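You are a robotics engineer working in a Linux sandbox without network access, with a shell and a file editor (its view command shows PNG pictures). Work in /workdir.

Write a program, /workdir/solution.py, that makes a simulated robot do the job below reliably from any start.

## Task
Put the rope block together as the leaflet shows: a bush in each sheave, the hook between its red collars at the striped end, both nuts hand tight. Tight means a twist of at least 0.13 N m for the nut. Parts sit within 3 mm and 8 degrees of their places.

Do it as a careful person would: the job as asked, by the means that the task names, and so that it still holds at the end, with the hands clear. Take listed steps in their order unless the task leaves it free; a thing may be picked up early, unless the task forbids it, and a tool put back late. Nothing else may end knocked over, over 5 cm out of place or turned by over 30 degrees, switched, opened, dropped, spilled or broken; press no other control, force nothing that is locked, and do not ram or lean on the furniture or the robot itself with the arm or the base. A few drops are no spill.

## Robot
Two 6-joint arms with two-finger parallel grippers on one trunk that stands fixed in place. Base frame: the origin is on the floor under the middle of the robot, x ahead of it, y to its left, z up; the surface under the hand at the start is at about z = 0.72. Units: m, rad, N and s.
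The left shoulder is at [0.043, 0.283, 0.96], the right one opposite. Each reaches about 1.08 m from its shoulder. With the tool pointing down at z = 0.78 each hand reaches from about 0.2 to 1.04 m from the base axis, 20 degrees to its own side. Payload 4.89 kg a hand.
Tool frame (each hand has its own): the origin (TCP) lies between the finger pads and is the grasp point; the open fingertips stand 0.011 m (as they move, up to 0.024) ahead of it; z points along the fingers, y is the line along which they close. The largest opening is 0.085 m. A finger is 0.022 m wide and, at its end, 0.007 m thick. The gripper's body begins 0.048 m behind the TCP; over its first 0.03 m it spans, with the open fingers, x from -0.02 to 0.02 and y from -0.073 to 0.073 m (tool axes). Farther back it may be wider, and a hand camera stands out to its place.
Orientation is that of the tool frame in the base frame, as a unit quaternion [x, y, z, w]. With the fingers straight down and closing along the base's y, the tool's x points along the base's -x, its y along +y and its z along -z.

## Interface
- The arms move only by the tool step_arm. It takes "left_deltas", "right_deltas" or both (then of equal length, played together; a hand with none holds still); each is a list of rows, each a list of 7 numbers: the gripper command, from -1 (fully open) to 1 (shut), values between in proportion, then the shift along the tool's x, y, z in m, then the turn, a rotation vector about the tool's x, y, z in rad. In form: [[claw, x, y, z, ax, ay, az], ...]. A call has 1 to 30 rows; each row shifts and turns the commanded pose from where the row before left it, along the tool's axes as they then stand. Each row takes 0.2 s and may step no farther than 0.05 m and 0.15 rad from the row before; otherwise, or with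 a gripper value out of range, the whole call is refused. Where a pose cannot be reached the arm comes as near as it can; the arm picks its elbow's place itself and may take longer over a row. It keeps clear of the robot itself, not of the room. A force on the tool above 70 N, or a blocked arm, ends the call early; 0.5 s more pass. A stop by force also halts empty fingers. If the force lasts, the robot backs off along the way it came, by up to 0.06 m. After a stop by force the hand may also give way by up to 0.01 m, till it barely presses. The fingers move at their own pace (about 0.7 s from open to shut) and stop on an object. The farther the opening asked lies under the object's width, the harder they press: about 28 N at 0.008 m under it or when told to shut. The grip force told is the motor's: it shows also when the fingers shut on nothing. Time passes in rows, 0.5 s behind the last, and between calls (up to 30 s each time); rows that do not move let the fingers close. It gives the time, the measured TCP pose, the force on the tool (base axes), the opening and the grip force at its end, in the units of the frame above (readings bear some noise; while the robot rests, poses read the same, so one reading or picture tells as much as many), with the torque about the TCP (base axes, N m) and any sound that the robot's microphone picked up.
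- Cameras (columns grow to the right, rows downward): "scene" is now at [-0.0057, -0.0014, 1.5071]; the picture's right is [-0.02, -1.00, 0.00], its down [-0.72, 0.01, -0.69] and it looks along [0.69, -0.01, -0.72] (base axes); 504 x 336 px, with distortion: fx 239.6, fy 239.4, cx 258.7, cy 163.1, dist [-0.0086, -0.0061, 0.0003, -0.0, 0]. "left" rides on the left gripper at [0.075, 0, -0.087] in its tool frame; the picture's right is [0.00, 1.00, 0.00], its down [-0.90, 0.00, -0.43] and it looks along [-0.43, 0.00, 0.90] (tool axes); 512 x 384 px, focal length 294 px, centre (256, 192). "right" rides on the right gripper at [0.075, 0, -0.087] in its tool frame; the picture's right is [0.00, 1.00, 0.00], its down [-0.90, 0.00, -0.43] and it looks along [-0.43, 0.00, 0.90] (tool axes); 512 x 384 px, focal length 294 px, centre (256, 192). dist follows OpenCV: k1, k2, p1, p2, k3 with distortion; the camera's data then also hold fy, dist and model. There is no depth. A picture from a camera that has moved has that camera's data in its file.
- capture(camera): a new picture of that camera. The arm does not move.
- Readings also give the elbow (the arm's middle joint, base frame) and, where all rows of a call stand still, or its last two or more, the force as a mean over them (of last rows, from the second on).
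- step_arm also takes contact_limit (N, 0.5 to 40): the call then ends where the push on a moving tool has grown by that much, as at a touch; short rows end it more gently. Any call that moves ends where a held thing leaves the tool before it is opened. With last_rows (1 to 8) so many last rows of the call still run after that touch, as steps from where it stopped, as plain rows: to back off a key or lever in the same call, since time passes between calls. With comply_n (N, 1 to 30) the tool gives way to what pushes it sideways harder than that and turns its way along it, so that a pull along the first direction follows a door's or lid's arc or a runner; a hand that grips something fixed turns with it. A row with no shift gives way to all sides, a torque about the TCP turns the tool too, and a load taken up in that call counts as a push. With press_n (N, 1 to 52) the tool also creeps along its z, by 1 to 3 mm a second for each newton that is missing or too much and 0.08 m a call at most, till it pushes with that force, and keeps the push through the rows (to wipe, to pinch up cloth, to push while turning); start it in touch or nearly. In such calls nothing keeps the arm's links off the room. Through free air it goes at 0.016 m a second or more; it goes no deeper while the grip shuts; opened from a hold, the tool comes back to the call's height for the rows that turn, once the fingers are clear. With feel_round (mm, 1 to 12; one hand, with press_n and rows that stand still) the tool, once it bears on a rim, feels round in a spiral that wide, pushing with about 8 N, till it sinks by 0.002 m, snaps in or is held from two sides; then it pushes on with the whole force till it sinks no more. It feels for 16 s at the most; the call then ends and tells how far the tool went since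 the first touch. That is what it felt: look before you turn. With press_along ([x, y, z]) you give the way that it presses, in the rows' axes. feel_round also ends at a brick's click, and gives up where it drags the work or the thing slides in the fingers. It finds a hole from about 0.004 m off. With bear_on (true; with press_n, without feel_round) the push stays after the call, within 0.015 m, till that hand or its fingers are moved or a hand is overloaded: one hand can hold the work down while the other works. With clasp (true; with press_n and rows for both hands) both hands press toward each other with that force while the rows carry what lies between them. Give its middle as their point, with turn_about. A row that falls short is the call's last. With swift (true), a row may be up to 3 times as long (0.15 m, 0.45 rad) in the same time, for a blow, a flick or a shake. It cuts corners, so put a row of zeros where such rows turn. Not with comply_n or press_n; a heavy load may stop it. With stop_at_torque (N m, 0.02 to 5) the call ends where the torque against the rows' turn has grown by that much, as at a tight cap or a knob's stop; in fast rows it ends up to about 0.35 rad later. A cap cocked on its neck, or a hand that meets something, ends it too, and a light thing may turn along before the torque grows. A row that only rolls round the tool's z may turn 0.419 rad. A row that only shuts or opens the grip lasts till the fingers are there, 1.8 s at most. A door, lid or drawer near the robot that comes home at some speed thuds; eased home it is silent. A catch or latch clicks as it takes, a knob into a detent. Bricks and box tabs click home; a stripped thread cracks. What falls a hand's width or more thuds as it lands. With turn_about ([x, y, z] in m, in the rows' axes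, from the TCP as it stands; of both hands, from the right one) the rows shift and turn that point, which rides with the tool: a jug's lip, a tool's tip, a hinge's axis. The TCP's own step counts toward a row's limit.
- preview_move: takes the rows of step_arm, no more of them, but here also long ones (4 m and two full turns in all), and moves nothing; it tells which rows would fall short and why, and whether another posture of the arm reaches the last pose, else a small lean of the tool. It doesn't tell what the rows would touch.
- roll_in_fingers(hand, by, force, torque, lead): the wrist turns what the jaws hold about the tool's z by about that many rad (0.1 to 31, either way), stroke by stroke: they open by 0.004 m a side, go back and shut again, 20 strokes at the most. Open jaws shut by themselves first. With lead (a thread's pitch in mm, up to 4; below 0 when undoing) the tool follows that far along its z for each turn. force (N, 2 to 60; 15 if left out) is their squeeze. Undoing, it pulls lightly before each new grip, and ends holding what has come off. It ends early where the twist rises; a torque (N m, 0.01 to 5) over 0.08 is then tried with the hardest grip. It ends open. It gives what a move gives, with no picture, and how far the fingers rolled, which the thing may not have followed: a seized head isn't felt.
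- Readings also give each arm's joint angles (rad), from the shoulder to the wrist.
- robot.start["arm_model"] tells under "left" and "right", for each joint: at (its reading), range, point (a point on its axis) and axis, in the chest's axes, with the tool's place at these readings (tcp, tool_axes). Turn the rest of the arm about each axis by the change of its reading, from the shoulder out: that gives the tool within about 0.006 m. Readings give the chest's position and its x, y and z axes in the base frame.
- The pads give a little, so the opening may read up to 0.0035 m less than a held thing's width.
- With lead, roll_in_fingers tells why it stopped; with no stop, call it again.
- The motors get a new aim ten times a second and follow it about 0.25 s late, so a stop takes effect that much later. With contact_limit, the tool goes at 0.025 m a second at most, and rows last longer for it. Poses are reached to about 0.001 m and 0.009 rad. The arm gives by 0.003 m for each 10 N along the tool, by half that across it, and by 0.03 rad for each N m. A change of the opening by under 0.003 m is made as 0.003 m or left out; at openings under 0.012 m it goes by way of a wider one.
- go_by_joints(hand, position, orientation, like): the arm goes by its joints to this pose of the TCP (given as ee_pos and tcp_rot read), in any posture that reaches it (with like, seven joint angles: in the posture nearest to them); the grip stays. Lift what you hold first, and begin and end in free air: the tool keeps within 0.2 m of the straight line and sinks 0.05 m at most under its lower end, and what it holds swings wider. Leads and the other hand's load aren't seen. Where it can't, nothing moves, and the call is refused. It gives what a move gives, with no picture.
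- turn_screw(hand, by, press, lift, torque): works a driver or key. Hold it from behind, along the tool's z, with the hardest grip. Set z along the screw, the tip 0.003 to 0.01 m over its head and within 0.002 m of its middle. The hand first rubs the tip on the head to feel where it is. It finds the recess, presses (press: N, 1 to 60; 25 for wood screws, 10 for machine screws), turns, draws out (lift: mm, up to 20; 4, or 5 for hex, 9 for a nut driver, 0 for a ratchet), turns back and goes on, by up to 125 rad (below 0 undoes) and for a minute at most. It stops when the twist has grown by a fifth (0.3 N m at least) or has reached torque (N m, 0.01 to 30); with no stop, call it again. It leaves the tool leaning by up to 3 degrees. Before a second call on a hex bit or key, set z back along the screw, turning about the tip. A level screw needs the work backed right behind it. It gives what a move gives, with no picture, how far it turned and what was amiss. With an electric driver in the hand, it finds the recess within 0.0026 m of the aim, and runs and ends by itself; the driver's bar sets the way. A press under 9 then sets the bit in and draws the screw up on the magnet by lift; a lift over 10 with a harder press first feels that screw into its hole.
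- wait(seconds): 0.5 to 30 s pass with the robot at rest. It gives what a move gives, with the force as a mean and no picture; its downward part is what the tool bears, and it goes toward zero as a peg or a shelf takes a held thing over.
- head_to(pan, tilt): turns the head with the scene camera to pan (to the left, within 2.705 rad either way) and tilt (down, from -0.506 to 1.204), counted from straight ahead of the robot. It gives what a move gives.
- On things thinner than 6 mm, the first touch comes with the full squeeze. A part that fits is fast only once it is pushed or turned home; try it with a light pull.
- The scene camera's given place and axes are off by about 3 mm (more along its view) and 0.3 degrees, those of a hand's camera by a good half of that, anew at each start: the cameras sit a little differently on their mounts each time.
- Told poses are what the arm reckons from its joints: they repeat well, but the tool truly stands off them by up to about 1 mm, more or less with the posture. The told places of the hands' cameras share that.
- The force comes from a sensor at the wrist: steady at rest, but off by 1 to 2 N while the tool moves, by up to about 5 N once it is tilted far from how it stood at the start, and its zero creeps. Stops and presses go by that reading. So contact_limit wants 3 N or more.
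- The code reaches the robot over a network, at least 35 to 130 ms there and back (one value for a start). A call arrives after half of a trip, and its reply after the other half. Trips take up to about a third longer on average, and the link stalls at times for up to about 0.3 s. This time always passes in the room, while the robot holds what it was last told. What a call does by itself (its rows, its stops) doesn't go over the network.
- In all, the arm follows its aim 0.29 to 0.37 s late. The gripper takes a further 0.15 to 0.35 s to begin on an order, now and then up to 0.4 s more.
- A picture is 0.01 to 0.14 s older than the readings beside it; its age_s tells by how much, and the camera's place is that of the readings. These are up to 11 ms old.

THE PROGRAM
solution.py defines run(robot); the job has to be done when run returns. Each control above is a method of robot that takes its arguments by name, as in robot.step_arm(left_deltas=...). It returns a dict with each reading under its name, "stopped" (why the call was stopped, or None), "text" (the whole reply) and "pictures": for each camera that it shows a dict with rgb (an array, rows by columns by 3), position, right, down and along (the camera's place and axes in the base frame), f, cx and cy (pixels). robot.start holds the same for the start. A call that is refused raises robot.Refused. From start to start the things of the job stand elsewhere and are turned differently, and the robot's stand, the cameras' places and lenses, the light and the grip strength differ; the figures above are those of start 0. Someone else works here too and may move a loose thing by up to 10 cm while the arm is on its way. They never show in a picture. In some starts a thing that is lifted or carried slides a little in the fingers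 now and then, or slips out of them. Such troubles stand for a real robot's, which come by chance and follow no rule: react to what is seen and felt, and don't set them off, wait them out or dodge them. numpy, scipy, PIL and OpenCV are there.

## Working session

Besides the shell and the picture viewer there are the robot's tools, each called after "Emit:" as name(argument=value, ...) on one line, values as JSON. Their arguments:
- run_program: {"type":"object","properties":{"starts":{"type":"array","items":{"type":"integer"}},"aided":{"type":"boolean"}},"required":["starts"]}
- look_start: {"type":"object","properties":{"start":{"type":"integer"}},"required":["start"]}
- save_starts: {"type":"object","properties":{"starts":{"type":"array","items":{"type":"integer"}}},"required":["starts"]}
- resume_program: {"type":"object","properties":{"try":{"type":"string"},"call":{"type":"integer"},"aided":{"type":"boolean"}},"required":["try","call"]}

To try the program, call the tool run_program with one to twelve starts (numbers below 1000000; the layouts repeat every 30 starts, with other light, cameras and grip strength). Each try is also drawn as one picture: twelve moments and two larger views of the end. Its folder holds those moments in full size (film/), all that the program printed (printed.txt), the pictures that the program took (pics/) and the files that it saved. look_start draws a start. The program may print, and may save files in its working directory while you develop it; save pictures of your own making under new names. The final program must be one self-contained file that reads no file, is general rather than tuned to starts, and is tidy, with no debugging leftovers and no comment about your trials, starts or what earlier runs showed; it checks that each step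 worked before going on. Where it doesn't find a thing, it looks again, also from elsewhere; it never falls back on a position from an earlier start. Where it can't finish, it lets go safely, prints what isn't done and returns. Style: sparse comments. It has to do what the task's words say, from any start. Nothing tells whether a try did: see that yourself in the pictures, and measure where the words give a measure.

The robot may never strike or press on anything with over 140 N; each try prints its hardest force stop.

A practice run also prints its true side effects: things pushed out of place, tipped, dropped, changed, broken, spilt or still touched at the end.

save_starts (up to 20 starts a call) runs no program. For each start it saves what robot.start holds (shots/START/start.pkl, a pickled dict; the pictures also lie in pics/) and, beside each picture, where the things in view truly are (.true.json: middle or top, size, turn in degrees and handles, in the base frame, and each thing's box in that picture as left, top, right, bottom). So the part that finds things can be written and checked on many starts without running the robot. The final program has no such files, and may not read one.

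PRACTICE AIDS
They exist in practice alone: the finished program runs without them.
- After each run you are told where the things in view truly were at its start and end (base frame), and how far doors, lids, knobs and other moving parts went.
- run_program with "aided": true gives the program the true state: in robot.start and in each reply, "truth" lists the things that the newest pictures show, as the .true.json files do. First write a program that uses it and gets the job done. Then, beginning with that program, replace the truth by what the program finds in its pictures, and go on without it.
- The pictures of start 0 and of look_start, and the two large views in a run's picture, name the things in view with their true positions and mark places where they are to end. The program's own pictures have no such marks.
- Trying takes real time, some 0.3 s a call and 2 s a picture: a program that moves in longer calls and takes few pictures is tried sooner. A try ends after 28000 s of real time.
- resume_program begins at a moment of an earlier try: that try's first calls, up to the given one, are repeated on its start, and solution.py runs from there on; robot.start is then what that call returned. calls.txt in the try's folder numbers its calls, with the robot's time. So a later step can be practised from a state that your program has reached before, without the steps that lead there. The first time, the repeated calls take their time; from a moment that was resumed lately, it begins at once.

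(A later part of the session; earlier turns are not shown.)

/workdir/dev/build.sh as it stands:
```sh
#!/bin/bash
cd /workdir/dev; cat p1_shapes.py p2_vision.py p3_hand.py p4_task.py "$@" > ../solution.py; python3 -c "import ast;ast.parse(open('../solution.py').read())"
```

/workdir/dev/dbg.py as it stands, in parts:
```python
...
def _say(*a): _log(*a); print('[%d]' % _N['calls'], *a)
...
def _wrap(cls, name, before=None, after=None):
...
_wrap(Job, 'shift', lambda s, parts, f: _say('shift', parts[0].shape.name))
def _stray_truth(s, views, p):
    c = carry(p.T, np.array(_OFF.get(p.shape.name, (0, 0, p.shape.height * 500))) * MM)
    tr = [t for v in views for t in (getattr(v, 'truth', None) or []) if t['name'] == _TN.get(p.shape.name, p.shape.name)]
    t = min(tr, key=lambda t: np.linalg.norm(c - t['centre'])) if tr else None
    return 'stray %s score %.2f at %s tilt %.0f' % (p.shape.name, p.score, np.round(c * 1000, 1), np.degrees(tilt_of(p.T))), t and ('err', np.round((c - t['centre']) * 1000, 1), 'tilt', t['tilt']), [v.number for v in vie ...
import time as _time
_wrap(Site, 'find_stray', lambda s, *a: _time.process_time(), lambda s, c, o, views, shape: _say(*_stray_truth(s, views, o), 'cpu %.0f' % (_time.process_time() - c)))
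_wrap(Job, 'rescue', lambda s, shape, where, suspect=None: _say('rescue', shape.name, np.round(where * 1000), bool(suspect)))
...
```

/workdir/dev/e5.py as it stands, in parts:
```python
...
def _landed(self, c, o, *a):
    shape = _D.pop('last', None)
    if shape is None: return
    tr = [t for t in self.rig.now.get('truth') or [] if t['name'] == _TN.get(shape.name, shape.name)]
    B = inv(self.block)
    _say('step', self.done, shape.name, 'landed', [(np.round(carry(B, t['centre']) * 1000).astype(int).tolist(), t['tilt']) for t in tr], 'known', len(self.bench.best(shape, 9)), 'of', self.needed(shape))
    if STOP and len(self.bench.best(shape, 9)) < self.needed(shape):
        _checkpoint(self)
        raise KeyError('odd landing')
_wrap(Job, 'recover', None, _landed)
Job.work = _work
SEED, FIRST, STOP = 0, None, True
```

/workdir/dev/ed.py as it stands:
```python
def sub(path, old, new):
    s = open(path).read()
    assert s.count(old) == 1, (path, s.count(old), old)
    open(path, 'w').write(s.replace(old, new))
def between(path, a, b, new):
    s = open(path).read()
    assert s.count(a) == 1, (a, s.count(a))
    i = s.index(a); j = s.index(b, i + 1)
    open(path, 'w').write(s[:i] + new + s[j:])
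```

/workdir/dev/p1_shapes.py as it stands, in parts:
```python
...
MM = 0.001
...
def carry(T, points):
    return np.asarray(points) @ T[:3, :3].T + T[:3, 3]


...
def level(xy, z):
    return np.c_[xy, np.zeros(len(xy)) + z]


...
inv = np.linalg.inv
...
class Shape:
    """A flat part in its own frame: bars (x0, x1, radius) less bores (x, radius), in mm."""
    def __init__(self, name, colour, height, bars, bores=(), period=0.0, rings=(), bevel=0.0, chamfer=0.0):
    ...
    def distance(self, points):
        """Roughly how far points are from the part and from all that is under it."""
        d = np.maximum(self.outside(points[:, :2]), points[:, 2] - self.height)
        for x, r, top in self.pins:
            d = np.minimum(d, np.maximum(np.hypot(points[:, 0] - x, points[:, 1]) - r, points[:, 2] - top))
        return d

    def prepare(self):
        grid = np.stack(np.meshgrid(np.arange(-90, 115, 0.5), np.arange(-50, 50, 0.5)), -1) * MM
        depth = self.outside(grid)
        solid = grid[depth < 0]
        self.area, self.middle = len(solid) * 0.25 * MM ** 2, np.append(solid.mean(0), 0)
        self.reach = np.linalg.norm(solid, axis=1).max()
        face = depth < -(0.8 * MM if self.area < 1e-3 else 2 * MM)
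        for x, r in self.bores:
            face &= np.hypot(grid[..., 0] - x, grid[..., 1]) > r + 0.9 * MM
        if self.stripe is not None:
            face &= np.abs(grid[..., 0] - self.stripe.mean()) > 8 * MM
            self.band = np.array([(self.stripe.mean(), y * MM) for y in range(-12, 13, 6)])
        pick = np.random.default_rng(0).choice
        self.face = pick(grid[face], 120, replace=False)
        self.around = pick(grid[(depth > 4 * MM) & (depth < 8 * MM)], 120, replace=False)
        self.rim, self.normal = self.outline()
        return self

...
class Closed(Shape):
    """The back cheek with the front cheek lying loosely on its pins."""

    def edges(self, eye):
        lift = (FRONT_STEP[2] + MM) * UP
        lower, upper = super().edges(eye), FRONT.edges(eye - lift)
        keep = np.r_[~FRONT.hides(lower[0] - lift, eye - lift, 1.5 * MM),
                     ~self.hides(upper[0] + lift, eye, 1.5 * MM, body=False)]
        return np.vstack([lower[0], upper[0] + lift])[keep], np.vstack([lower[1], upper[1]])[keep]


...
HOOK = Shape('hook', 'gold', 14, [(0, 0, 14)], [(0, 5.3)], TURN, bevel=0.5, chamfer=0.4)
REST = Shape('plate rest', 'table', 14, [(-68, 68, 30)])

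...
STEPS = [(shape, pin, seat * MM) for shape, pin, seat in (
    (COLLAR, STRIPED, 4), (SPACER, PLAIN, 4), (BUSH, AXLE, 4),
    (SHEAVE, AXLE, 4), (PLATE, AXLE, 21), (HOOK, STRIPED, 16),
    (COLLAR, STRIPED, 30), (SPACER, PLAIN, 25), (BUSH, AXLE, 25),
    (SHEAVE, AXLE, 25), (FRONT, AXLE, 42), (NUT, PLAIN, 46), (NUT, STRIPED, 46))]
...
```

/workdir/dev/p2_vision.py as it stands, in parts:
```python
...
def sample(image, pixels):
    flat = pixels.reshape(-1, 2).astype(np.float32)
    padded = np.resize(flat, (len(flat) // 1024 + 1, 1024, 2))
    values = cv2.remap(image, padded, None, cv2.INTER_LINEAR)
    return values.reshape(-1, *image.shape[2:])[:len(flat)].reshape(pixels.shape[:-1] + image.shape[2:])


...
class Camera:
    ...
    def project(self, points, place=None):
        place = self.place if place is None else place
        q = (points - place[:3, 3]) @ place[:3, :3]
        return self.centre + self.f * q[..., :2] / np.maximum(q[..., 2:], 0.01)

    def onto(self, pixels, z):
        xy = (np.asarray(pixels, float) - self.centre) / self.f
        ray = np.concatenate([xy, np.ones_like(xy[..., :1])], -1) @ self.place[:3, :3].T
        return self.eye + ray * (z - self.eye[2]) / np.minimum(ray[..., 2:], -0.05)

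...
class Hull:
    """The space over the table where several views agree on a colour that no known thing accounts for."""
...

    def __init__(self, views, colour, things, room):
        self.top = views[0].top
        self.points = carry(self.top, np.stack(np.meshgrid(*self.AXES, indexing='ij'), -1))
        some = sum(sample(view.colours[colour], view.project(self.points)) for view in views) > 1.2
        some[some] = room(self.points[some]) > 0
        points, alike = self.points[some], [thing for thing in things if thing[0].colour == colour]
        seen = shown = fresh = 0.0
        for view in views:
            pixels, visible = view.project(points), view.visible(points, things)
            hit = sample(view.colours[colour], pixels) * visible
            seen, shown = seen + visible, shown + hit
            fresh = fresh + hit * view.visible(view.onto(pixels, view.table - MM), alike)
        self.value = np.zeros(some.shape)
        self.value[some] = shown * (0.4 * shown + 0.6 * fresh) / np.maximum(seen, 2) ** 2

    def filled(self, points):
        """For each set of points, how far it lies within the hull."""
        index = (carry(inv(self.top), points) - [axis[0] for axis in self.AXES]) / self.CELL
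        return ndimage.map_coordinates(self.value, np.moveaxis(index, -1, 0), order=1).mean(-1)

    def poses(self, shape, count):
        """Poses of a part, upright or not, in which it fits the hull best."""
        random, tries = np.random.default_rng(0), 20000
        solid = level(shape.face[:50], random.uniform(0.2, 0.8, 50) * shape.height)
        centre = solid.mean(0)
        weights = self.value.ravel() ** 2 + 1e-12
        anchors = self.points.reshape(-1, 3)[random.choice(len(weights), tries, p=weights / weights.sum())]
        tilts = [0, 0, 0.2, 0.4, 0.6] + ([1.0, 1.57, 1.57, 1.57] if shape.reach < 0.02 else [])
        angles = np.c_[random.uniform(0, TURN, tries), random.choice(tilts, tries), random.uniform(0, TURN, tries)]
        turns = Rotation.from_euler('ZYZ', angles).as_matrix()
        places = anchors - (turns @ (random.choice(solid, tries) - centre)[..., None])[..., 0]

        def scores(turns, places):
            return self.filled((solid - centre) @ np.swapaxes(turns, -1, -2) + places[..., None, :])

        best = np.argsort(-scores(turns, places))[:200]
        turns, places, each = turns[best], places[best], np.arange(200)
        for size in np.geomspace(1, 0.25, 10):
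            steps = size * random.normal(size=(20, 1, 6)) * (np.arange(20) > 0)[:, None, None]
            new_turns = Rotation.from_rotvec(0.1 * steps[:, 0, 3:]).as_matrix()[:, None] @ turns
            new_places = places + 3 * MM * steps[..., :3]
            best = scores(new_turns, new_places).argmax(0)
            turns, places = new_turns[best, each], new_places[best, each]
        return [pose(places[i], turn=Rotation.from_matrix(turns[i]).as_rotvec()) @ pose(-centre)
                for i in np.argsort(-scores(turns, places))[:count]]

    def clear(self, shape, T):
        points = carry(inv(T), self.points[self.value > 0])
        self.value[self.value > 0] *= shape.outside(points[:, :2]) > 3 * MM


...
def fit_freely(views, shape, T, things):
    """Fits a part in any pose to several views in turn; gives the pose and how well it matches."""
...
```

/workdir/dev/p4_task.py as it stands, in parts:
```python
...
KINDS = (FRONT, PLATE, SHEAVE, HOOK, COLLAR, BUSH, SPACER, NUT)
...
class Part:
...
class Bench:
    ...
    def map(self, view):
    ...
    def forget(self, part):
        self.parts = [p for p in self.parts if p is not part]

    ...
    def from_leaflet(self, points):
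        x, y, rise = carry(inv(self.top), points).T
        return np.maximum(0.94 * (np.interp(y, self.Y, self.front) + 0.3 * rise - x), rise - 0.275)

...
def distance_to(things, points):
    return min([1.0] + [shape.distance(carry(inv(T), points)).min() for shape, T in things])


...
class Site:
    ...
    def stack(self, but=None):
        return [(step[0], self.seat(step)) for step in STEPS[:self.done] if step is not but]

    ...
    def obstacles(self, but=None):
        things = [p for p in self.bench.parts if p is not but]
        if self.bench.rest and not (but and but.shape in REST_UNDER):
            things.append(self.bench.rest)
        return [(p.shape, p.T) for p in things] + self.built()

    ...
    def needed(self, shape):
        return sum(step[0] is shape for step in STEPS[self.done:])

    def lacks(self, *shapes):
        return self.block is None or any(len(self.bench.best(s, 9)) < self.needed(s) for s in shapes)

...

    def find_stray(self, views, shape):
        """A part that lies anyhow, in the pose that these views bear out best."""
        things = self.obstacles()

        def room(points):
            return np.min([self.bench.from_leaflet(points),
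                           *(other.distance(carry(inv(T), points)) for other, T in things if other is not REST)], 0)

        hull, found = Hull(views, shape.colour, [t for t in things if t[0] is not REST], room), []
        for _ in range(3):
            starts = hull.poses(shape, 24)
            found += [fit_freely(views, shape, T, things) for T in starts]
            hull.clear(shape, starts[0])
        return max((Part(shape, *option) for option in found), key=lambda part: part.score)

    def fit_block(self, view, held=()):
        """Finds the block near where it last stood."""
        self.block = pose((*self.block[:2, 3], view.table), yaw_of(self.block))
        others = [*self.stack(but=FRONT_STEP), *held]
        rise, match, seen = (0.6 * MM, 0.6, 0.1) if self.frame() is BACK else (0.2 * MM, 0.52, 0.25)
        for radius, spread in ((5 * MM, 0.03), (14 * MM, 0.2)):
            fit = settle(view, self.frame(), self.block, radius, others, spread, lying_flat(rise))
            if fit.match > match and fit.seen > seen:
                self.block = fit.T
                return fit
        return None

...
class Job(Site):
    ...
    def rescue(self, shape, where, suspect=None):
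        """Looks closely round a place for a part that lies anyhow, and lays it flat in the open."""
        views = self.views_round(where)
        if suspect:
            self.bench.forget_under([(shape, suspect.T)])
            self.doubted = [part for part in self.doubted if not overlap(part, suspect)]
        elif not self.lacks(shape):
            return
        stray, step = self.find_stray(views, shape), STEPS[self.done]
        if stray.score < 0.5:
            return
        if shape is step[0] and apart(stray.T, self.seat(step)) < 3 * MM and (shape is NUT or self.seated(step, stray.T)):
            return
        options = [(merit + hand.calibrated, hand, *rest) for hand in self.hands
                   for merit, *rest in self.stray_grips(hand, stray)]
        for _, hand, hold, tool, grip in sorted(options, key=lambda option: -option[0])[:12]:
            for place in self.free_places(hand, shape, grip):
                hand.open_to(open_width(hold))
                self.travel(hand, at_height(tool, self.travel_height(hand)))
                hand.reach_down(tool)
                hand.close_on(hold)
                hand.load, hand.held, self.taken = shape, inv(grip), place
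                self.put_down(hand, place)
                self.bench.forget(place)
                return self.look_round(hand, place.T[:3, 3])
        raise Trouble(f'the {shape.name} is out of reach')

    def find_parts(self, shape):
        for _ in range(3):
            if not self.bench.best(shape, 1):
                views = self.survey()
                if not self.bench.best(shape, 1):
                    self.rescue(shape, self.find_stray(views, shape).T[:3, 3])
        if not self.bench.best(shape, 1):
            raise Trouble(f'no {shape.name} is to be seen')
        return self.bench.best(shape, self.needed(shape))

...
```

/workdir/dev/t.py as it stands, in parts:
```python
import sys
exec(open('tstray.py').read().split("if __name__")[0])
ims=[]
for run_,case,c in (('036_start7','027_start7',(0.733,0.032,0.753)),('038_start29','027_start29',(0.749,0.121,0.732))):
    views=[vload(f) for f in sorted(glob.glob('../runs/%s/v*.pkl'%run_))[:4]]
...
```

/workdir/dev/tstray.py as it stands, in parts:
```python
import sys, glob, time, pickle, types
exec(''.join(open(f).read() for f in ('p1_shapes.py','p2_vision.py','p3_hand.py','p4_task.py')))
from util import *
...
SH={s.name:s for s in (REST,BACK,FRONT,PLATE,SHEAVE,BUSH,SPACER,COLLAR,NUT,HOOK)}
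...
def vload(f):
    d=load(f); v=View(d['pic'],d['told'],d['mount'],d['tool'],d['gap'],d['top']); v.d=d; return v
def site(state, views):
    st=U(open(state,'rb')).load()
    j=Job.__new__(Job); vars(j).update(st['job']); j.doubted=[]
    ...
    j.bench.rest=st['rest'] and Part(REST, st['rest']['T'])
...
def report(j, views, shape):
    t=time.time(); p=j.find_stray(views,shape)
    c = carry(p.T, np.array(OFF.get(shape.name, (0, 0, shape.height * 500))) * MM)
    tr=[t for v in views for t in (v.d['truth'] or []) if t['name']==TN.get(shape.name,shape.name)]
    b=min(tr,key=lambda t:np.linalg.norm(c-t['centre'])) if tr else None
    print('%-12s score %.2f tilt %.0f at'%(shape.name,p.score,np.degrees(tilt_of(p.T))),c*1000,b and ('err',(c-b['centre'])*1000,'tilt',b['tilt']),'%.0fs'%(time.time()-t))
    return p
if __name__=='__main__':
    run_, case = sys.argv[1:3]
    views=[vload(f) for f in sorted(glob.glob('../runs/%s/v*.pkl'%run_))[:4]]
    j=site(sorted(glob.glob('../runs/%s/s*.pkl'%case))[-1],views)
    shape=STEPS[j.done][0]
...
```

View /workdir/dev/a.png

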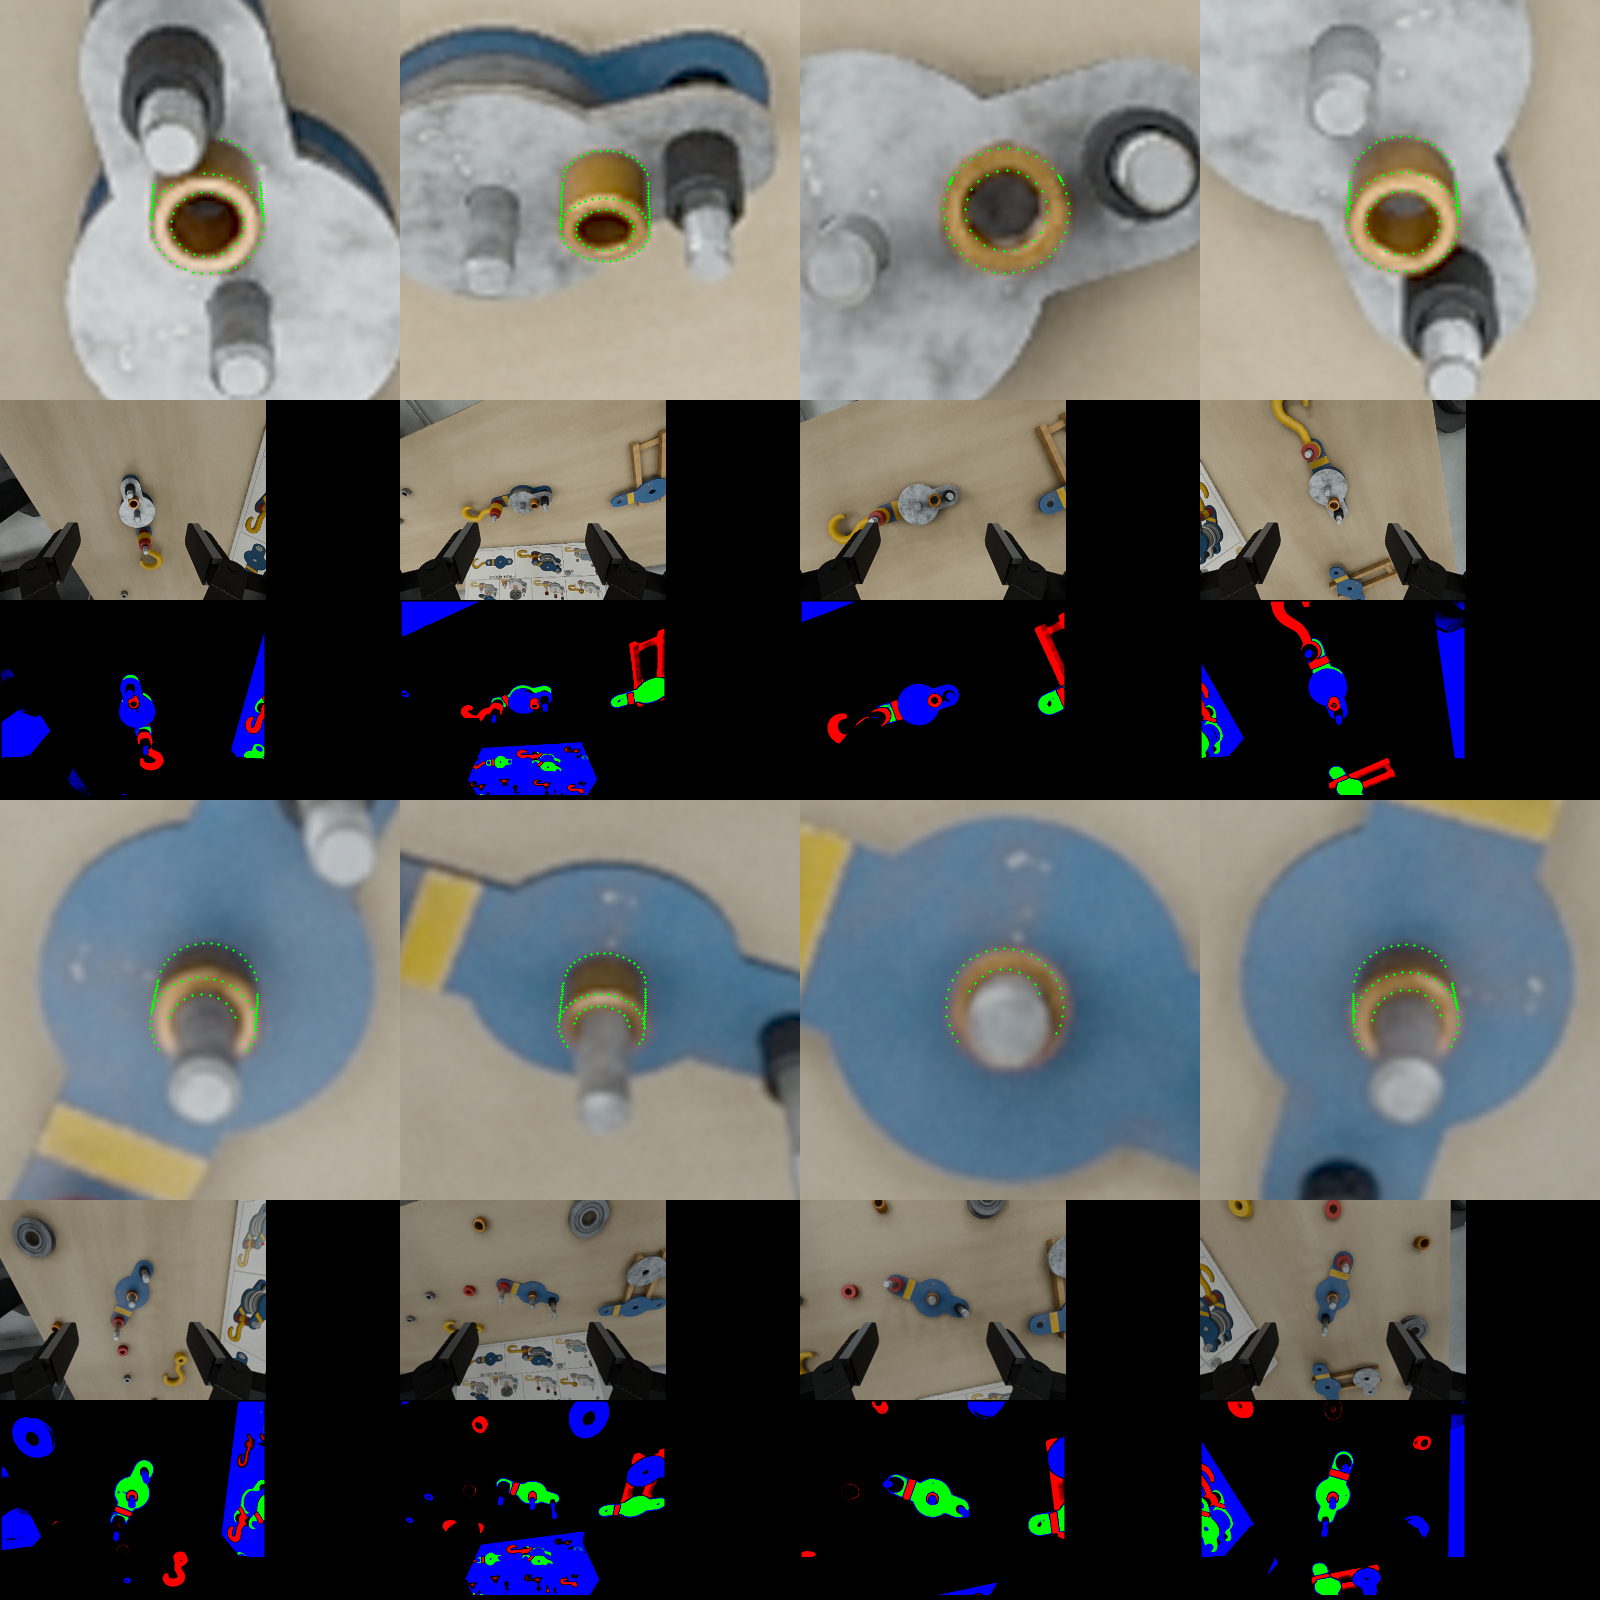

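```bash
cd /workdir/dev; nproc; cat > /tmp/edit3.py <<'EOF'
from ed import *
sub('p1_shapes.py', "Shape('plate rest', 'table', 14,", "Shape('plate rest', 'gold', 14,")
sub('p2_vision.py', '''    def __init__(self, views, colour, things, room):
        self.top = views[0].top
''', '''    def __init__(self, views, colour, things, room):
        self.top = views[0].top
        alike = [thing for thing in things if thing[0].colour == colour]
        things = [thing for thing in things if thing[0] is not REST]
''')
sub('p2_vision.py', '''        some[some] = room(self.points[some]) > 0
        points, alike = self.points[some], [thing for thing in things if thing[0].colour == colour]
''', '''        some[some] = room(self.points[some]) > 0
        for shape, T in things:
            some[some] = shape.distance(carry(inv(T), self.points[some])) > 0
        points = self.points[some]
''')
between('p4_task.py', '''        things = self.obstacles()

        def room(''', '        return max((Part(shape, *option)', '''        things, found = self.obstacles(), []
        hull = Hull(views, shape.colour, things, self.bench.from_leaflet)
        for _ in range(5):
            starts = hull.poses(shape, 16)
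            found += [fit_freely(views, shape, T, things) for T in starts]
            hull.clear(shape, starts[0])
''')
EOF
PYTHONPATH=. python3 /tmp/edit3.py
cat > tstray2.py <<'EOF'
import os
os.environ['OMP_NUM_THREADS']=os.environ['OPENBLAS_NUM_THREADS']='1'
exec(open('tstray.py').read().split("if __name__")[0])
cv2.setNumThreads(1)
from multiprocessing import Pool
import io, contextlib
SETS=[('029_start1','027_start1'),('031_start2','027_start2'),('033_start3','027_start3'),('034_start4','027_start4'),('035_start5','027_start5'),('036_start7','027_start7'),('037_start8','027_start8'),('038_start29','027_start29')]
def one(a):
    (run_,case),name,mode=a; shape=SH[name]
    views=[vload(f) for f in sorted(glob.glob('../runs/%s/v*.pkl'%run_))[:4]]
    j=site(sorted(glob.glob('../runs/%s/s*.pkl'%case))[-1],views)
    gaze=views[0].onto(views[0].centre,0.72)
    if mode=='pos':
        c=[p for p in j.bench.parts if p.shape is shape and np.linalg.norm((p.T[:3,3]-gaze)[:2])<0.2]
        if not c: return None
        j.bench.forget(min(c,key=lambda p:np.linalg.norm(p.T[:3,3]-gaze)))
    elif STEPS[j.done][0] is shape and j.lacks(shape): mode='real'
    b=io.StringIO()
    with contextlib.redirect_stdout(b): report(j,views,shape)
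    return mode+' '+run_+' '+b.getvalue().strip().replace('array','')
if __name__=='__main__':
    with Pool(os.cpu_count()) as p: out=p.map(one,[(s,k.name,m) for s in SETS for k in KINDS for m in ('neg','pos')],1)
    print('\n'.join(sorted(o for o in out if o)))
EOF
time python3 tstray2.py > /tmp/out.txt; cut -c1-150 /tmp/out.txt
```

```text
< truncated: earlier output is in /tmp/bash_jobs.1000/19bb6aba43a0/stdout >
2
Still running in the background as job /tmp/bash_jobs.1000/19bb6aba43a0 (pid 7049).
real	9m40.064s
user	18m29.782s
sys	0m22.996s
```

```bash
cut -c1-140 /tmp/out.txt | sed "s/('err', (//; s/  */ /g" | awk '$1!="neg"' ; echo; grep ^neg /tmp/out.txt | sed "s/middle plate/plate/; s/front cheek/front/" | sort -k5 -n -r | cut -c1-90 | head -24
```

```text
pos 029_start1 bush score 0.98 tilt 1 at [630.89 -76.37 729.05] [-0.11, -0.37, 1.05]), 'tilt', 0) 10s
pos 029_start1 collar score 0.94 tilt 2 at [ 804.06 -133.71 726.18] [0.06, 0.29, 0.18]), 'tilt', 0) 10s
pos 029_start1 hook score 0.93 tilt 1 at [811.48 -69.77 725.92] [ 0.48, 0.23, -1.08]), 'tilt', 0) 10s
pos 029_start1 nut score 0.62 tilt 56 at [ 534.57 -187.42 728.77] [-125.43, -29.42, 3.77]), 'tilt', 0) 10s
pos 031_start2 bush score 0.96 tilt 0 at [ 602.94 -217.75 728.24] [-0.06, 0.25, 0.24]), 'tilt', 0) 11s
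pos 031_start2 collar score 0.89 tilt 2 at [ 721.61 -212.72 724.96] [ 0.61, 0.28, -1.04]), 'tilt', 0) 11s
pos 031_start2 hook score 0.95 tilt 1 at [ 810.15 -236.76 726.12] [ 1.15, 0.24, -0.88]), 'tilt', 0) 10s
pos 031_start2 nut score 0.50 tilt 57 at [ 688.4 -138.01 742.22] [ 73.4 , 166.99, 17.22]), 'tilt', 0) 12s
pos 033_start3 bush score 0.70 tilt 1 at [ 736.59 -334.18 725.08] [ 0.59, 0.82, -2.92]), 'tilt', 0) 11s
pos 033_start3 collar score 0.70 tilt 88 at [ 705.17 -320.12 729.41] [ 1.17, -0.12, -1.59]), 'tilt', 90) 11s
pos 033_start3 nut score 0.51 tilt 39 at [ 912.3 -263.69 771.28] [199.3 , -27.69, 46.28]), 'tilt', 0) 12s
pos 034_start4 bush score 0.62 tilt 32 at [940.11 -81.71 764.58] [261.11, -27.71, 32.58]), 'tilt', 0) 13s
pos 035_start5 front cheek score 0.97 tilt 0 at [613.21 -57.51 721.49] [ 0.21, -0.51, -0.51]), 'tilt', 180) 22s
pos 037_start8 collar score 0.99 tilt 1 at [ 699.58 -145.46 725.01] [ 1.58, -0.46, -0.99]), 'tilt', 0) 9s
pos 038_start29 bush score 0.96 tilt 0 at [583.92 73.45 727.54] [-0.08, -0.55, -0.46]), 'tilt', 0) 12s
pos 038_start29 collar score 0.99 tilt 1 at [706.12 -12.96 725.48] [ 0.12, -0.96, -0.52]), 'tilt', 0) 13s
pos 038_start29 hook score 0.50 tilt 32 at [929.82 54.11 765.24] [106.82, 153.11, 38.24]), 'tilt', 0) 10s
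pos 038_start29 sheave score 0.95 tilt 1 at [612.72 240.47 727.72] [-0.28, -0.53, -0.28]), 'tilt', 0) 23s
real 029_start1 bush score 0.91 tilt 90 at [660.95 -64.43 730.3 ] [0.95, 0.57, 0.3 ]), 'tilt', 90) 11s
real 031_start2 middle plate score 0.82 tilt 21 at [ 685.66 -100.29 732. ] [-0.34, -1.29, 0. ]), 'tilt', 21) 19s
real 034_start4 collar score 0.73 tilt 90 at [763.55 -41.18 731.04] [ 0.55, -0.18, 0.04]), 'tilt', 90) 12s
real 036_start7 bush score 0.99 tilt 0 at [733.13 31.78 753.34] [ 0.13, -0.22, 0.34]), 'tilt', 0) 11s
real 037_start8 middle plate score 0.92 tilt 1 at [555.7 14.61 721.76] [-0.3 , 0.61, -0.24]), 'tilt', 0) 18s
real 038_start29 bush score 0.53 tilt 42 at [937.22 54.23 757.65] [188.22, -66.77, 25.65]), 'tilt', 0) 12s

neg 038_start29 collar       score 0.99 tilt 2 at [706.15 -12.81 725.94] ('err', ([ 0.15, 
neg 037_start8 collar       score 0.99 tilt 1 at [ 698.09 -144.49  727.09] ('err', ([0.09,
neg 031_start2 hook         score 0.98 tilt 0 at [ 809.55 -237.4   727.63] ('err', ([ 0.55
neg 029_start1 collar       score 0.97 tilt 1 at [ 803.43 -133.7   727.47] ('err', ([-0.57
neg 035_start5 front  score 0.96 tilt 0 at [613.21 -57.51 721.47] ('err', ([ 0.21, -0.51, 
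neg 036_start7 front  score 0.95 tilt 0 at [798.84 265.45 736.51] ('err', ([-0.16, -0.55, 
neg 029_start1 hook         score 0.94 tilt 1 at [810.3  -70.57 729.14] ('err', ([-0.7 , -
neg 029_start1 front  score 0.94 tilt 0 at [678.25  36.83 721.89] ('err', ([-129.75, -268.
neg 037_start8 front  score 0.93 tilt 2 at [631.67 -19.34 721.53] ('err', ([-224.33, -181.
neg 035_start5 collar       score 0.93 tilt 7 at [641.97  55.23 756.89] ('err', ([-0.03,  
neg 031_start2 collar       score 0.93 tilt 1 at [ 721.2  -213.27  725.96] ('err', ([ 0.2 
neg 037_start8 spacer       score 0.91 tilt 1 at [656.99  32.83 733.56] ('err', ([-0.01, -
neg 038_start29 front  score 0.90 tilt 0 at [833.28 341.75 736.18] ('err', ([-1.72, -0.25,
neg 037_start8 sheave       score 0.89 tilt 0 at [635.49 -12.18 732.05] ('err', ([-0.51,  
neg 033_start3 plate score 0.86 tilt 1 at [ 715.04 -164.23  743.24] ('err', ([-0.96, -0.23
neg 035_start5 nut          score 0.84 tilt 30 at [927.64 -25.23 737.87] ('err', ([176.64,
neg 033_start3 collar       score 0.81 tilt 88 at [ 705.   -320.43  730.52] ('err', ([ 1. 
neg 029_start1 nut          score 0.77 tilt 25 at [956.21  16.34 733.12] ('err', ([150.21,
neg 037_start8 hook         score 0.71 tilt 41 at [741.54 163.13 745.99] ('err', ([-89.46,
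neg 037_start8 bush         score 0.70 tilt 43 at [753.5  168.99 747.51] ('err', ([118.5 ,
neg 033_start3 hook         score 0.69 tilt 5 at [ 590.15 -162.89  741.42] ('err', ([ 0.15
neg 038_start29 nut          score 0.67 tilt 31 at [926.09 213.11 759.19] ('err', ([227.09
neg 033_start3 bush         score 0.67 tilt 81 at [ 658.12 -170.99  729.08] ('err', ([-40.
neg 036_start7 spacer       score 0.65 tilt 36 at [957.65   3.72 758.53] ('err', ([223.65,
```

```bash
cd /workdir/dev; cat > /tmp/edit4.py <<'EOF'
from ed import *
between('p2_vision.py', '    def __init__(self, views, colour, things, room):', '    def filled(', '''    def __init__(self, views, colour, things, wanted):
        self.top = views[0].top
        self.points = carry(self.top, np.stack(np.meshgrid(*self.AXES, indexing='ij'), -1))
        alike = [thing for thing in things if thing[0].colour == colour]
        things = [thing for thing in things if thing[0] is not REST]
        some = sum(sample(view.colours[colour], view.project(self.points)) for view in views) > 1.2
        for shape, T in things:
            some[some] = shape.distance(carry(inv(T), self.points[some])) > 0
        points = self.points[some]
        seen = shown = fresh = 0.0
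        for view in views:
            pixels = view.project(points)
            behind = view.onto(pixels, view.table - MM)
            visible = view.visible(points, things) & wanted(behind)
            hit = sample(view.colours[colour], pixels) * visible
            seen, shown, fresh = seen + visible, shown + hit, fresh + hit * view.visible(behind, alike)
        self.value = np.zeros(some.shape)
        self.value[some] = shown * (0.4 * shown + 0.6 * fresh) / np.maximum(seen, 2) ** 2

''')
sub('p2_vision.py', '''        solid = level(shape.face[:50], random.uniform(0.2, 0.8, 50) * shape.height)
        centre = solid.mean(0)
''', '''        solid, centre = shape.solid, shape.solid.mean(0)
''')
sub('p1_shapes.py', '''        self.around = pick(''', '''        self.solid = level(self.face[:50], np.linspace(0.2, 0.8, 50) * self.height)
        self.around = pick(''')
between('p4_task.py', '    def find_stray(', '    def fit_block(', '''    def find_stray(self, views, shape, near=None):
        """A part that lies anyhow, in the pose that these views bear out best; None if there is none."""
        things, best = self.obstacles(), Part(shape, None, 0.3)

        def wanted(points):
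            close = near is None or np.linalg.norm(points[:, :2] - near[:2], axis=1) < 0.2
            return close & (self.bench.from_leaflet(points) > 0) & (carry(inv(self.bench.top), points)[:, 0] > 0)

        hull = Hull(views, shape.colour, things, wanted)
        whole = copy.deepcopy(hull)
        for _ in range(5):
            starts = hull.poses(shape, 16)
            for start in starts:
                T, match = fit_freely(views, shape, start, things)
                filled = whole.filled(carry(T, shape.solid))
                if match > best.score and filled > 0.2:
                    best = Part(shape, T, match)
                    best.filled = filled
            if best.score > 0.85:
                break
            hull.clear(shape, starts[0])
        return best

''')
sub('tstray.py', "p=j.find_stray(views,shape)", "p=j.find_stray(views,shape,views[0].onto(views[0].centre,0.72))\n    if p.T is None: print(shape.name,'none'); return p")
sub('tstray.py', "'%.0fs'%(time.time()-t))", "'%.0fs'%(time.time()-t), 'filled %.2f'%getattr(p,'filled',0))")
sub('tstray2.py', "gaze)[:2])<0.2]", "gaze)[:2])<0.17]")
EOF
PYTHONPATH=. python3 /tmp/edit4.py; timeout 570 python3 tstray2.py > /tmp/out.txt; cat > show.sh <<'EOF'
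sed "s/('err', (//; s/middle plate/plate/; s/front cheek/front/; s/  */ /g" /tmp/out.txt > /tmp/o2.txt;  awk '$1!="neg"' /tmp/o2.txt; echo; grep ^neg /tmp/o2.txt | grep -v none | sort -k5 -n -r | head -20
EOF
bash show.sh
```

```text
pos 029_start1 bush score 0.91 tilt 90 at [660.94 -64.43 730.3 ] [0.94, 0.57, 0.3 ]), 'tilt', 90) 3s filled 0.94
pos 029_start1 collar score 0.94 tilt 2 at [ 804.06 -133.71 726.19] [0.06, 0.29, 0.19]), 'tilt', 0) 2s filled 0.97
pos 029_start1 hook score 0.93 tilt 1 at [811.48 -69.76 725.92] [ 0.48, 0.24, -1.08]), 'tilt', 0) 2s filled 0.95
pos 029_start1 nut score 0.99 tilt 2 at [ 660.28 -157.69 726.32] [0.28, 0.31, 1.32]), 'tilt', 0) 5s filled 0.59
pos 031_start2 bush score 0.96 tilt 0 at [ 602.93 -217.75 728.24] [-0.07, 0.25, 0.24]), 'tilt', 0) 4s filled 0.80
pos 031_start2 collar score 0.89 tilt 2 at [ 721.62 -212.71 724.97] [ 0.62, 0.29, -1.03]), 'tilt', 0) 3s filled 0.96
pos 031_start2 hook score 0.95 tilt 1 at [ 810.14 -236.76 726.13] [ 1.14, 0.24, -0.87]), 'tilt', 0) 2s filled 0.99
pos 031_start2 nut score 0.54 tilt 78 at [664.97 -76.11 735.26] [ 49.97, 228.89, 10.26]), 'tilt', 0) 12s filled 0.98
pos 033_start3 bush score 0.74 tilt 2 at [ 736.45 -334.17 725.81] [ 0.45, 0.83, -2.19]), 'tilt', 0) 12s filled 0.71
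pos 033_start3 collar score 0.68 tilt 88 at [ 705.2 -320.17 729.45] [ 1.2 , -0.17, -1.55]), 'tilt', 90) 11s filled 0.84
pos 033_start3 nut score 0.94 tilt 2 at [ 712.81 -235.7 725.51] [-0.19, 0.3 , 0.51]), 'tilt', 0) 5s filled 0.51
pos 034_start4 bush score 0.51 tilt 87 at [694.6 -91.71 728.25] [ 15.6 , -37.71, -3.75]), 'tilt', 0) 10s filled 0.55
pos 035_start5 front score 0.97 tilt 0 at [613.21 -57.51 721.49] [ 0.21, -0.51, -0.51]), 'tilt', 180) 5s filled 0.56
pos 038_start29 bush score 0.97 tilt 0 at [583.93 73.45 727.56] [-0.07, -0.55, -0.44]), 'tilt', 0) 3s filled 0.68
pos 038_start29 collar score 0.99 tilt 2 at [706.14 -13.01 725.29] [ 0.14, -1.01, -0.71]), 'tilt', 0) 2s filled 0.95
real 029_start1 bush score 0.91 tilt 90 at [660.94 -64.43 730.28] [0.94, 0.57, 0.28]), 'tilt', 90) 3s filled 0.91
real 031_start2 plate score 0.82 tilt 21 at [ 685.67 -100.3 732. ] [-0.33, -1.3 , 0. ]), 'tilt', 21) 19s filled 0.94
real 034_start4 collar score 0.69 tilt 90 at [763.7 -40.8 730.1] [ 0.7, 0.2, -0.9]), 'tilt', 90) 10s filled 0.93
real 036_start7 bush score 0.99 tilt 0 at [733.12 31.78 753.4 ] [ 0.12, -0.22, 0.4 ]), 'tilt', 0) 4s filled 0.66
real 037_start8 plate score 0.92 tilt 1 at [555.7 14.61 721.76] [-0.3 , 0.61, -0.24]), 'tilt', 0) 6s filled 0.68
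real 038_start29 bush score 0.88 tilt 4 at [749.01 120.45 733.47] [ 0.01, -0.55, 1.47]), 'tilt', 0) 7s filled 0.40

neg 034_start4 plate score 0.88 tilt 1 at [670.71 -39.52 744.51] [ 0.71, -0.52, 1.51]), 'tilt', 0) 8s filled 0.27
neg 033_start3 collar score 0.81 tilt 88 at [ 705.06 -320.44 730.47] [ 1.06, -0.44, -0.53]), 'tilt', 90) 11s filled 0.21
neg 035_start5 bush score 0.66 tilt 77 at [647.31 28.36 728.18] [-24.69, 31.36, -3.82]), 'tilt', 0) 11s filled 0.54
neg 033_start3 bush score 0.66 tilt 81 at [ 658.12 -170.93 729.07] [-40.88, -7.93, -2.93]), 'tilt', 0) 12s filled 0.50
neg 031_start2 nut score 0.58 tilt 78 at [665.94 -77.61 732.94] [ 50.94, 227.39, 7.94]), 'tilt', 0) 13s filled 0.95
neg 038_start29 nut score 0.53 tilt 86 at [619.46 226.7 743.52] [-79.54, 334.7 , 18.52]), 'tilt', 0) 14s filled 0.39
neg 038_start29 collar score 0.52 tilt 26 at [711.6 68.06 740.47] [-0.4 , 2.06, 10.47]), 'tilt', 0) 11s filled 0.25
neg 034_start4 bush score 0.51 tilt 88 at [695.06 -90.82 736.94] [ 16.06, -36.82, 4.94]), 'tilt', 0) 11s filled 0.55
neg 036_start7 nut score 0.50 tilt 55 at [728.1 -18.92 748.57] [100.1 , 223.08, 23.57]), 'tilt', 0) 13s filled 0.35
neg 037_start8 bush score 0.48 tilt 80 at [623.98 -51.4 723.53] [-11.02, -39.4 , -8.47]), 'tilt', 0) 11s filled 0.34
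neg 034_start4 nut score 0.46 tilt 89 at [668.72 -15.12 751.51] [ 58.72, 273.88, 26.51]), 'tilt', 0) 14s filled 0.31
neg 031_start2 bush score 0.46 tilt 89 at [ 692.55 -159.62 733.72] [ 39.55, -14.62, 1.72]), 'tilt', 0) 11s filled 0.47
neg 037_start8 collar score 0.45 tilt 11 at [604.44 -68.39 738.21] [-1.56, 3.61, 8.21]), 'tilt', 0) 10s filled 0.22
neg 038_start29 spacer score 0.42 tilt 36 at [613.2 242.03 737.3 ] [-163.8 , 80.03, 5.3 ]), 'tilt', 0) 10s filled 0.33
neg 035_start5 sheave score 0.42 tilt 10 at [669.82 -9.64 767.19] [-3.18, -6.64, 14.19]), 'tilt', 0) 22s filled 0.34
neg 031_start2 hook score 0.42 tilt 5 at [ 801.87 -238.25 735.47] [-7.13, -1.25, 8.47]), 'tilt', 0) 15s filled 0.26
neg 031_start2 sheave score 0.39 tilt 22 at [ 643.57 -149.16 744.77] [-9.43, -4.16, 12.77]), 'tilt', 0) 22s filled 0.21
neg 038_start29 plate score 0.38 tilt 51 at [915.83 98.65 737.98] [ 180.83, -267.35, 1.98]), 'tilt', 0) 21s filled 0.24
neg 029_start1 nut score 0.38 tilt 56 at [530.89 -86.91 723.9 ] [-129.11, 71.09, -1.1 ]), 'tilt', 0) 12s filled 0.31
neg 029_start1 collar score 0.37 tilt 80 at [ 797.84 -127.96 736.01] [-6.16, 6.04, 10.01]), 'tilt', 0) 10s filled 0.23
```

```bash
cd /workdir/dev; cat > /tmp/edit5.py <<'EOF'
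from ed import *
between('p4_task.py', '    def find_stray(', '    def fit_block(', '''    def find_stray(self, views, shape, near=None):
        """A part that lies anyhow, in the pose that these views bear out best, with its score."""
        things, best = self.obstacles(), Part(shape, None, 0.0)
        solids = [thing for thing in things if thing[0] is not REST]

        def wanted(points):
            close = near is None or np.linalg.norm(points[:, :2] - near[:2], axis=1) < 0.2
            return close & (self.bench.from_leaflet(points) > 0) & (carry(inv(self.bench.top), points)[:, 0] > 0)

        hull = Hull(views, shape.colour, things, wanted)
        for _ in range(5):
            starts = hull.poses(shape, 16)
            for T, match in (fit_freely(views, shape, start, things) for start in starts):
                points = carry(T, shape.solid)
                room = min(distance_to(solids, points), points[:, 2].min() - views[0].table)
                if match > best.score and room > -2.5 * MM and hull.filled(points) > 0.3:
                    best = Part(shape, T, match)
            if best.score > 0.85:
                break
            hull.clear(shape, starts[0])
        return best

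''')
sub('p2_vision.py', "alike = [thing for thing in things if thing[0].colour == colour]", "alike = [(s, T) for s, T in things if s.colour == colour or (colour == 'gold' and s.stripe is not None)]")
sub('p4_task.py', '''self.find_stray(views, shape), STEPS[self.done]
        if stray.score < 0.5:''', '''self.find_stray(views, shape, where), STEPS[self.done]
        if stray.score < 0.55:''')
sub('p4_task.py', '''                if not self.bench.best(shape, 1):
                    self.rescue(shape, self.find_stray(views, shape).T[:3, 3])
''', '''                if not self.bench.best(shape, 1) and (stray := self.find_stray(views, shape)).score > 0.35:
                    self.rescue(shape, stray.T[:3, 3])
''')
sub('dbg.py', "def _stray_truth(s, views, p):\n", "def _stray_truth(s, views, p):\n    if p.T is None: return ('stray none', p.shape.name)\n")
sub('dbg.py', "lambda s, c, o, views, shape: _say(*_stray", "lambda s, c, o, views, *a: _say(*_stray")
EOF
PYTHONPATH=. python3 /tmp/edit5.py; timeout 575 python3 tstray2.py > /tmp/out.txt; bash show.sh | cut -c1-130 | sed 's/filled.*//' | head -34
```

```text
pos 029_start1 bush score 0.91 tilt 90 at [660.94 -64.44 730.29] [0.94, 0.56, 0.29]), 'tilt', 90) 4s 
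pos 029_start1 collar score 0.94 tilt 2 at [ 804.06 -133.71 726.19] [0.06, 0.29, 0.19]), 'tilt', 0) 3s 
pos 029_start1 hook score 0.93 tilt 1 at [811.48 -69.76 725.92] [ 0.48, 0.24, -1.08]), 'tilt', 0) 3s 
pos 029_start1 nut score 0.99 tilt 2 at [ 660.28 -157.69 726.32] [0.28, 0.31, 1.32]), 'tilt', 0) 5s 
pos 031_start2 bush score 0.96 tilt 0 at [ 602.94 -217.75 728.24] [-0.06, 0.25, 0.24]), 'tilt', 0) 3s 
pos 031_start2 collar score 0.89 tilt 2 at [ 721.62 -212.71 724.97] [ 0.62, 0.29, -1.03]), 'tilt', 0) 3s 
pos 031_start2 hook score 0.95 tilt 1 at [ 810.14 -236.76 726.12] [ 1.14, 0.24, -0.88]), 'tilt', 0) 2s 
pos 031_start2 nut score 0.54 tilt 78 at [664.97 -76.11 735.26] [ 49.97, 228.89, 10.26]), 'tilt', 0) 12s 
pos 033_start3 bush score 0.74 tilt 2 at [ 736.39 -334.26 726.1 ] [ 0.39, 0.74, -1.9 ]), 'tilt', 0) 11s 
pos 033_start3 collar score 0.68 tilt 88 at [ 705.2 -320.17 729.45] [ 1.2 , -0.17, -1.55]), 'tilt', 90) 11s 
pos 033_start3 nut score 0.94 tilt 2 at [ 712.81 -235.7 725.51] [-0.19, 0.3 , 0.51]), 'tilt', 0) 5s 
pos 034_start4 bush score 0.40 tilt 14 at [ 716.64 -108.75 757.62] [ 37.64, -54.75, 25.62]), 'tilt', 0) 11s 
pos 035_start5 front score 0.97 tilt 0 at [613.21 -57.51 721.49] [ 0.21, -0.51, -0.51]), 'tilt', 180) 5s 
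pos 038_start29 bush score 0.96 tilt 0 at [583.93 73.46 727.56] [-0.07, -0.54, -0.44]), 'tilt', 0) 3s 
pos 038_start29 collar score 0.99 tilt 2 at [706.14 -13.01 725.29] [ 0.14, -1.01, -0.71]), 'tilt', 0) 2s 
real 029_start1 bush score 0.91 tilt 90 at [660.94 -64.44 730.3 ] [0.94, 0.56, 0.3 ]), 'tilt', 90) 4s 
real 031_start2 plate score 0.82 tilt 21 at [ 685.67 -100.3 732. ] [-0.33, -1.3 , 0. ]), 'tilt', 21) 20s 
real 034_start4 collar score 0.69 tilt 90 at [763.7 -40.8 730.1] [ 0.7, 0.2, -0.9]), 'tilt', 90) 10s 
real 036_start7 bush score 0.99 tilt 0 at [733.13 31.79 753.35] [ 0.13, -0.21, 0.35]), 'tilt', 0) 6s 
real 037_start8 plate score 0.92 tilt 1 at [555.7 14.61 721.76] [-0.3 , 0.61, -0.24]), 'tilt', 0) 6s 
real 038_start29 bush none

neg 031_start2 nut score 0.58 tilt 78 at [665.94 -77.61 732.94] [ 50.94, 227.39, 7.94]), 'tilt', 0) 12s 
neg 038_start29 nut score 0.53 tilt 86 at [619.46 226.7 743.52] [-79.54, 334.7 , 18.52]), 'tilt', 0) 12s 
neg 034_start4 nut score 0.46 tilt 89 at [668.72 -15.12 751.51] [ 58.72, 273.88, 26.51]), 'tilt', 0) 14s 
neg 035_start5 sheave score 0.42 tilt 10 at [669.82 -9.64 767.19] [-3.18, -6.64, 14.19]), 'tilt', 0) 21s 
neg 036_start7 nut score 0.40 tilt 77 at [718.42 -17.5 751.82] [ 90.42, 224.5 , 26.82]), 'tilt', 0) 12s 
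neg 029_start1 nut score 0.38 tilt 56 at [531.81 -92.13 725.21] [-128.19, 65.87, 0.21]), 'tilt', 0) 12s 
neg 031_start2 bush score 0.37 tilt 47 at [ 816.23 -253.76 739.67] [ 163.23, -108.76, 7.67]), 'tilt', 0) 11s 
neg 037_start8 nut score 0.36 tilt 60 at [532.54 18.98 727.82] [-209.46, 243.98, 2.82]), 'tilt', 0) 12s 
neg 031_start2 sheave score 0.33 tilt 42 at [677.49 -88.61 736.09] [24.49, 56.39, 4.09]), 'tilt', 0) 22s 
neg 033_start3 nut score 0.30 tilt 84 at [ 742.1 -178.91 751.71] [29.1 , 57.09, 26.71]), 'tilt', 0) 13s 
neg 035_start5 nut score 0.26 tilt 64 at [532.26 -69.62 726.25] [-149.74, 226.38, 1.25]), 'tilt', 0) 11s 
neg 035_start5 bush score 0.25 tilt 87 at [596.09 91.3 769.35] [-75.91, 94.3 , 16.35]), 'tilt', 0) 12s 
```

```bash
cd /workdir/dev; python3 - <<'EOF'
from ed import *
sub('p4_task.py', "if stray.score < 0.55:", "if stray.score < 0.6:")
sub('p4_task.py', "hull.filled(points) > 0.3", "hull.filled(points) > 0.25")
sub('e5.py', "SEED, FIRST, STOP = 0, None, True", "SEED, FIRST, STOP = 1, 0, False")
sub('e5.py', "Job.work = _work\n", "")
sub('e5.py', "_wrap(Job, 'recover', None, _landed)", "_wrap(Site, 'look_round', None, _landed)")
sub('e5.py', "    _say('step', self.done", "    (_say if len(self.bench.best(shape, 9)) < self.needed(shape) else _log)('step', self.done")
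EOF
./build.sh dbg.py e5.py
```

```text
(no output)
```

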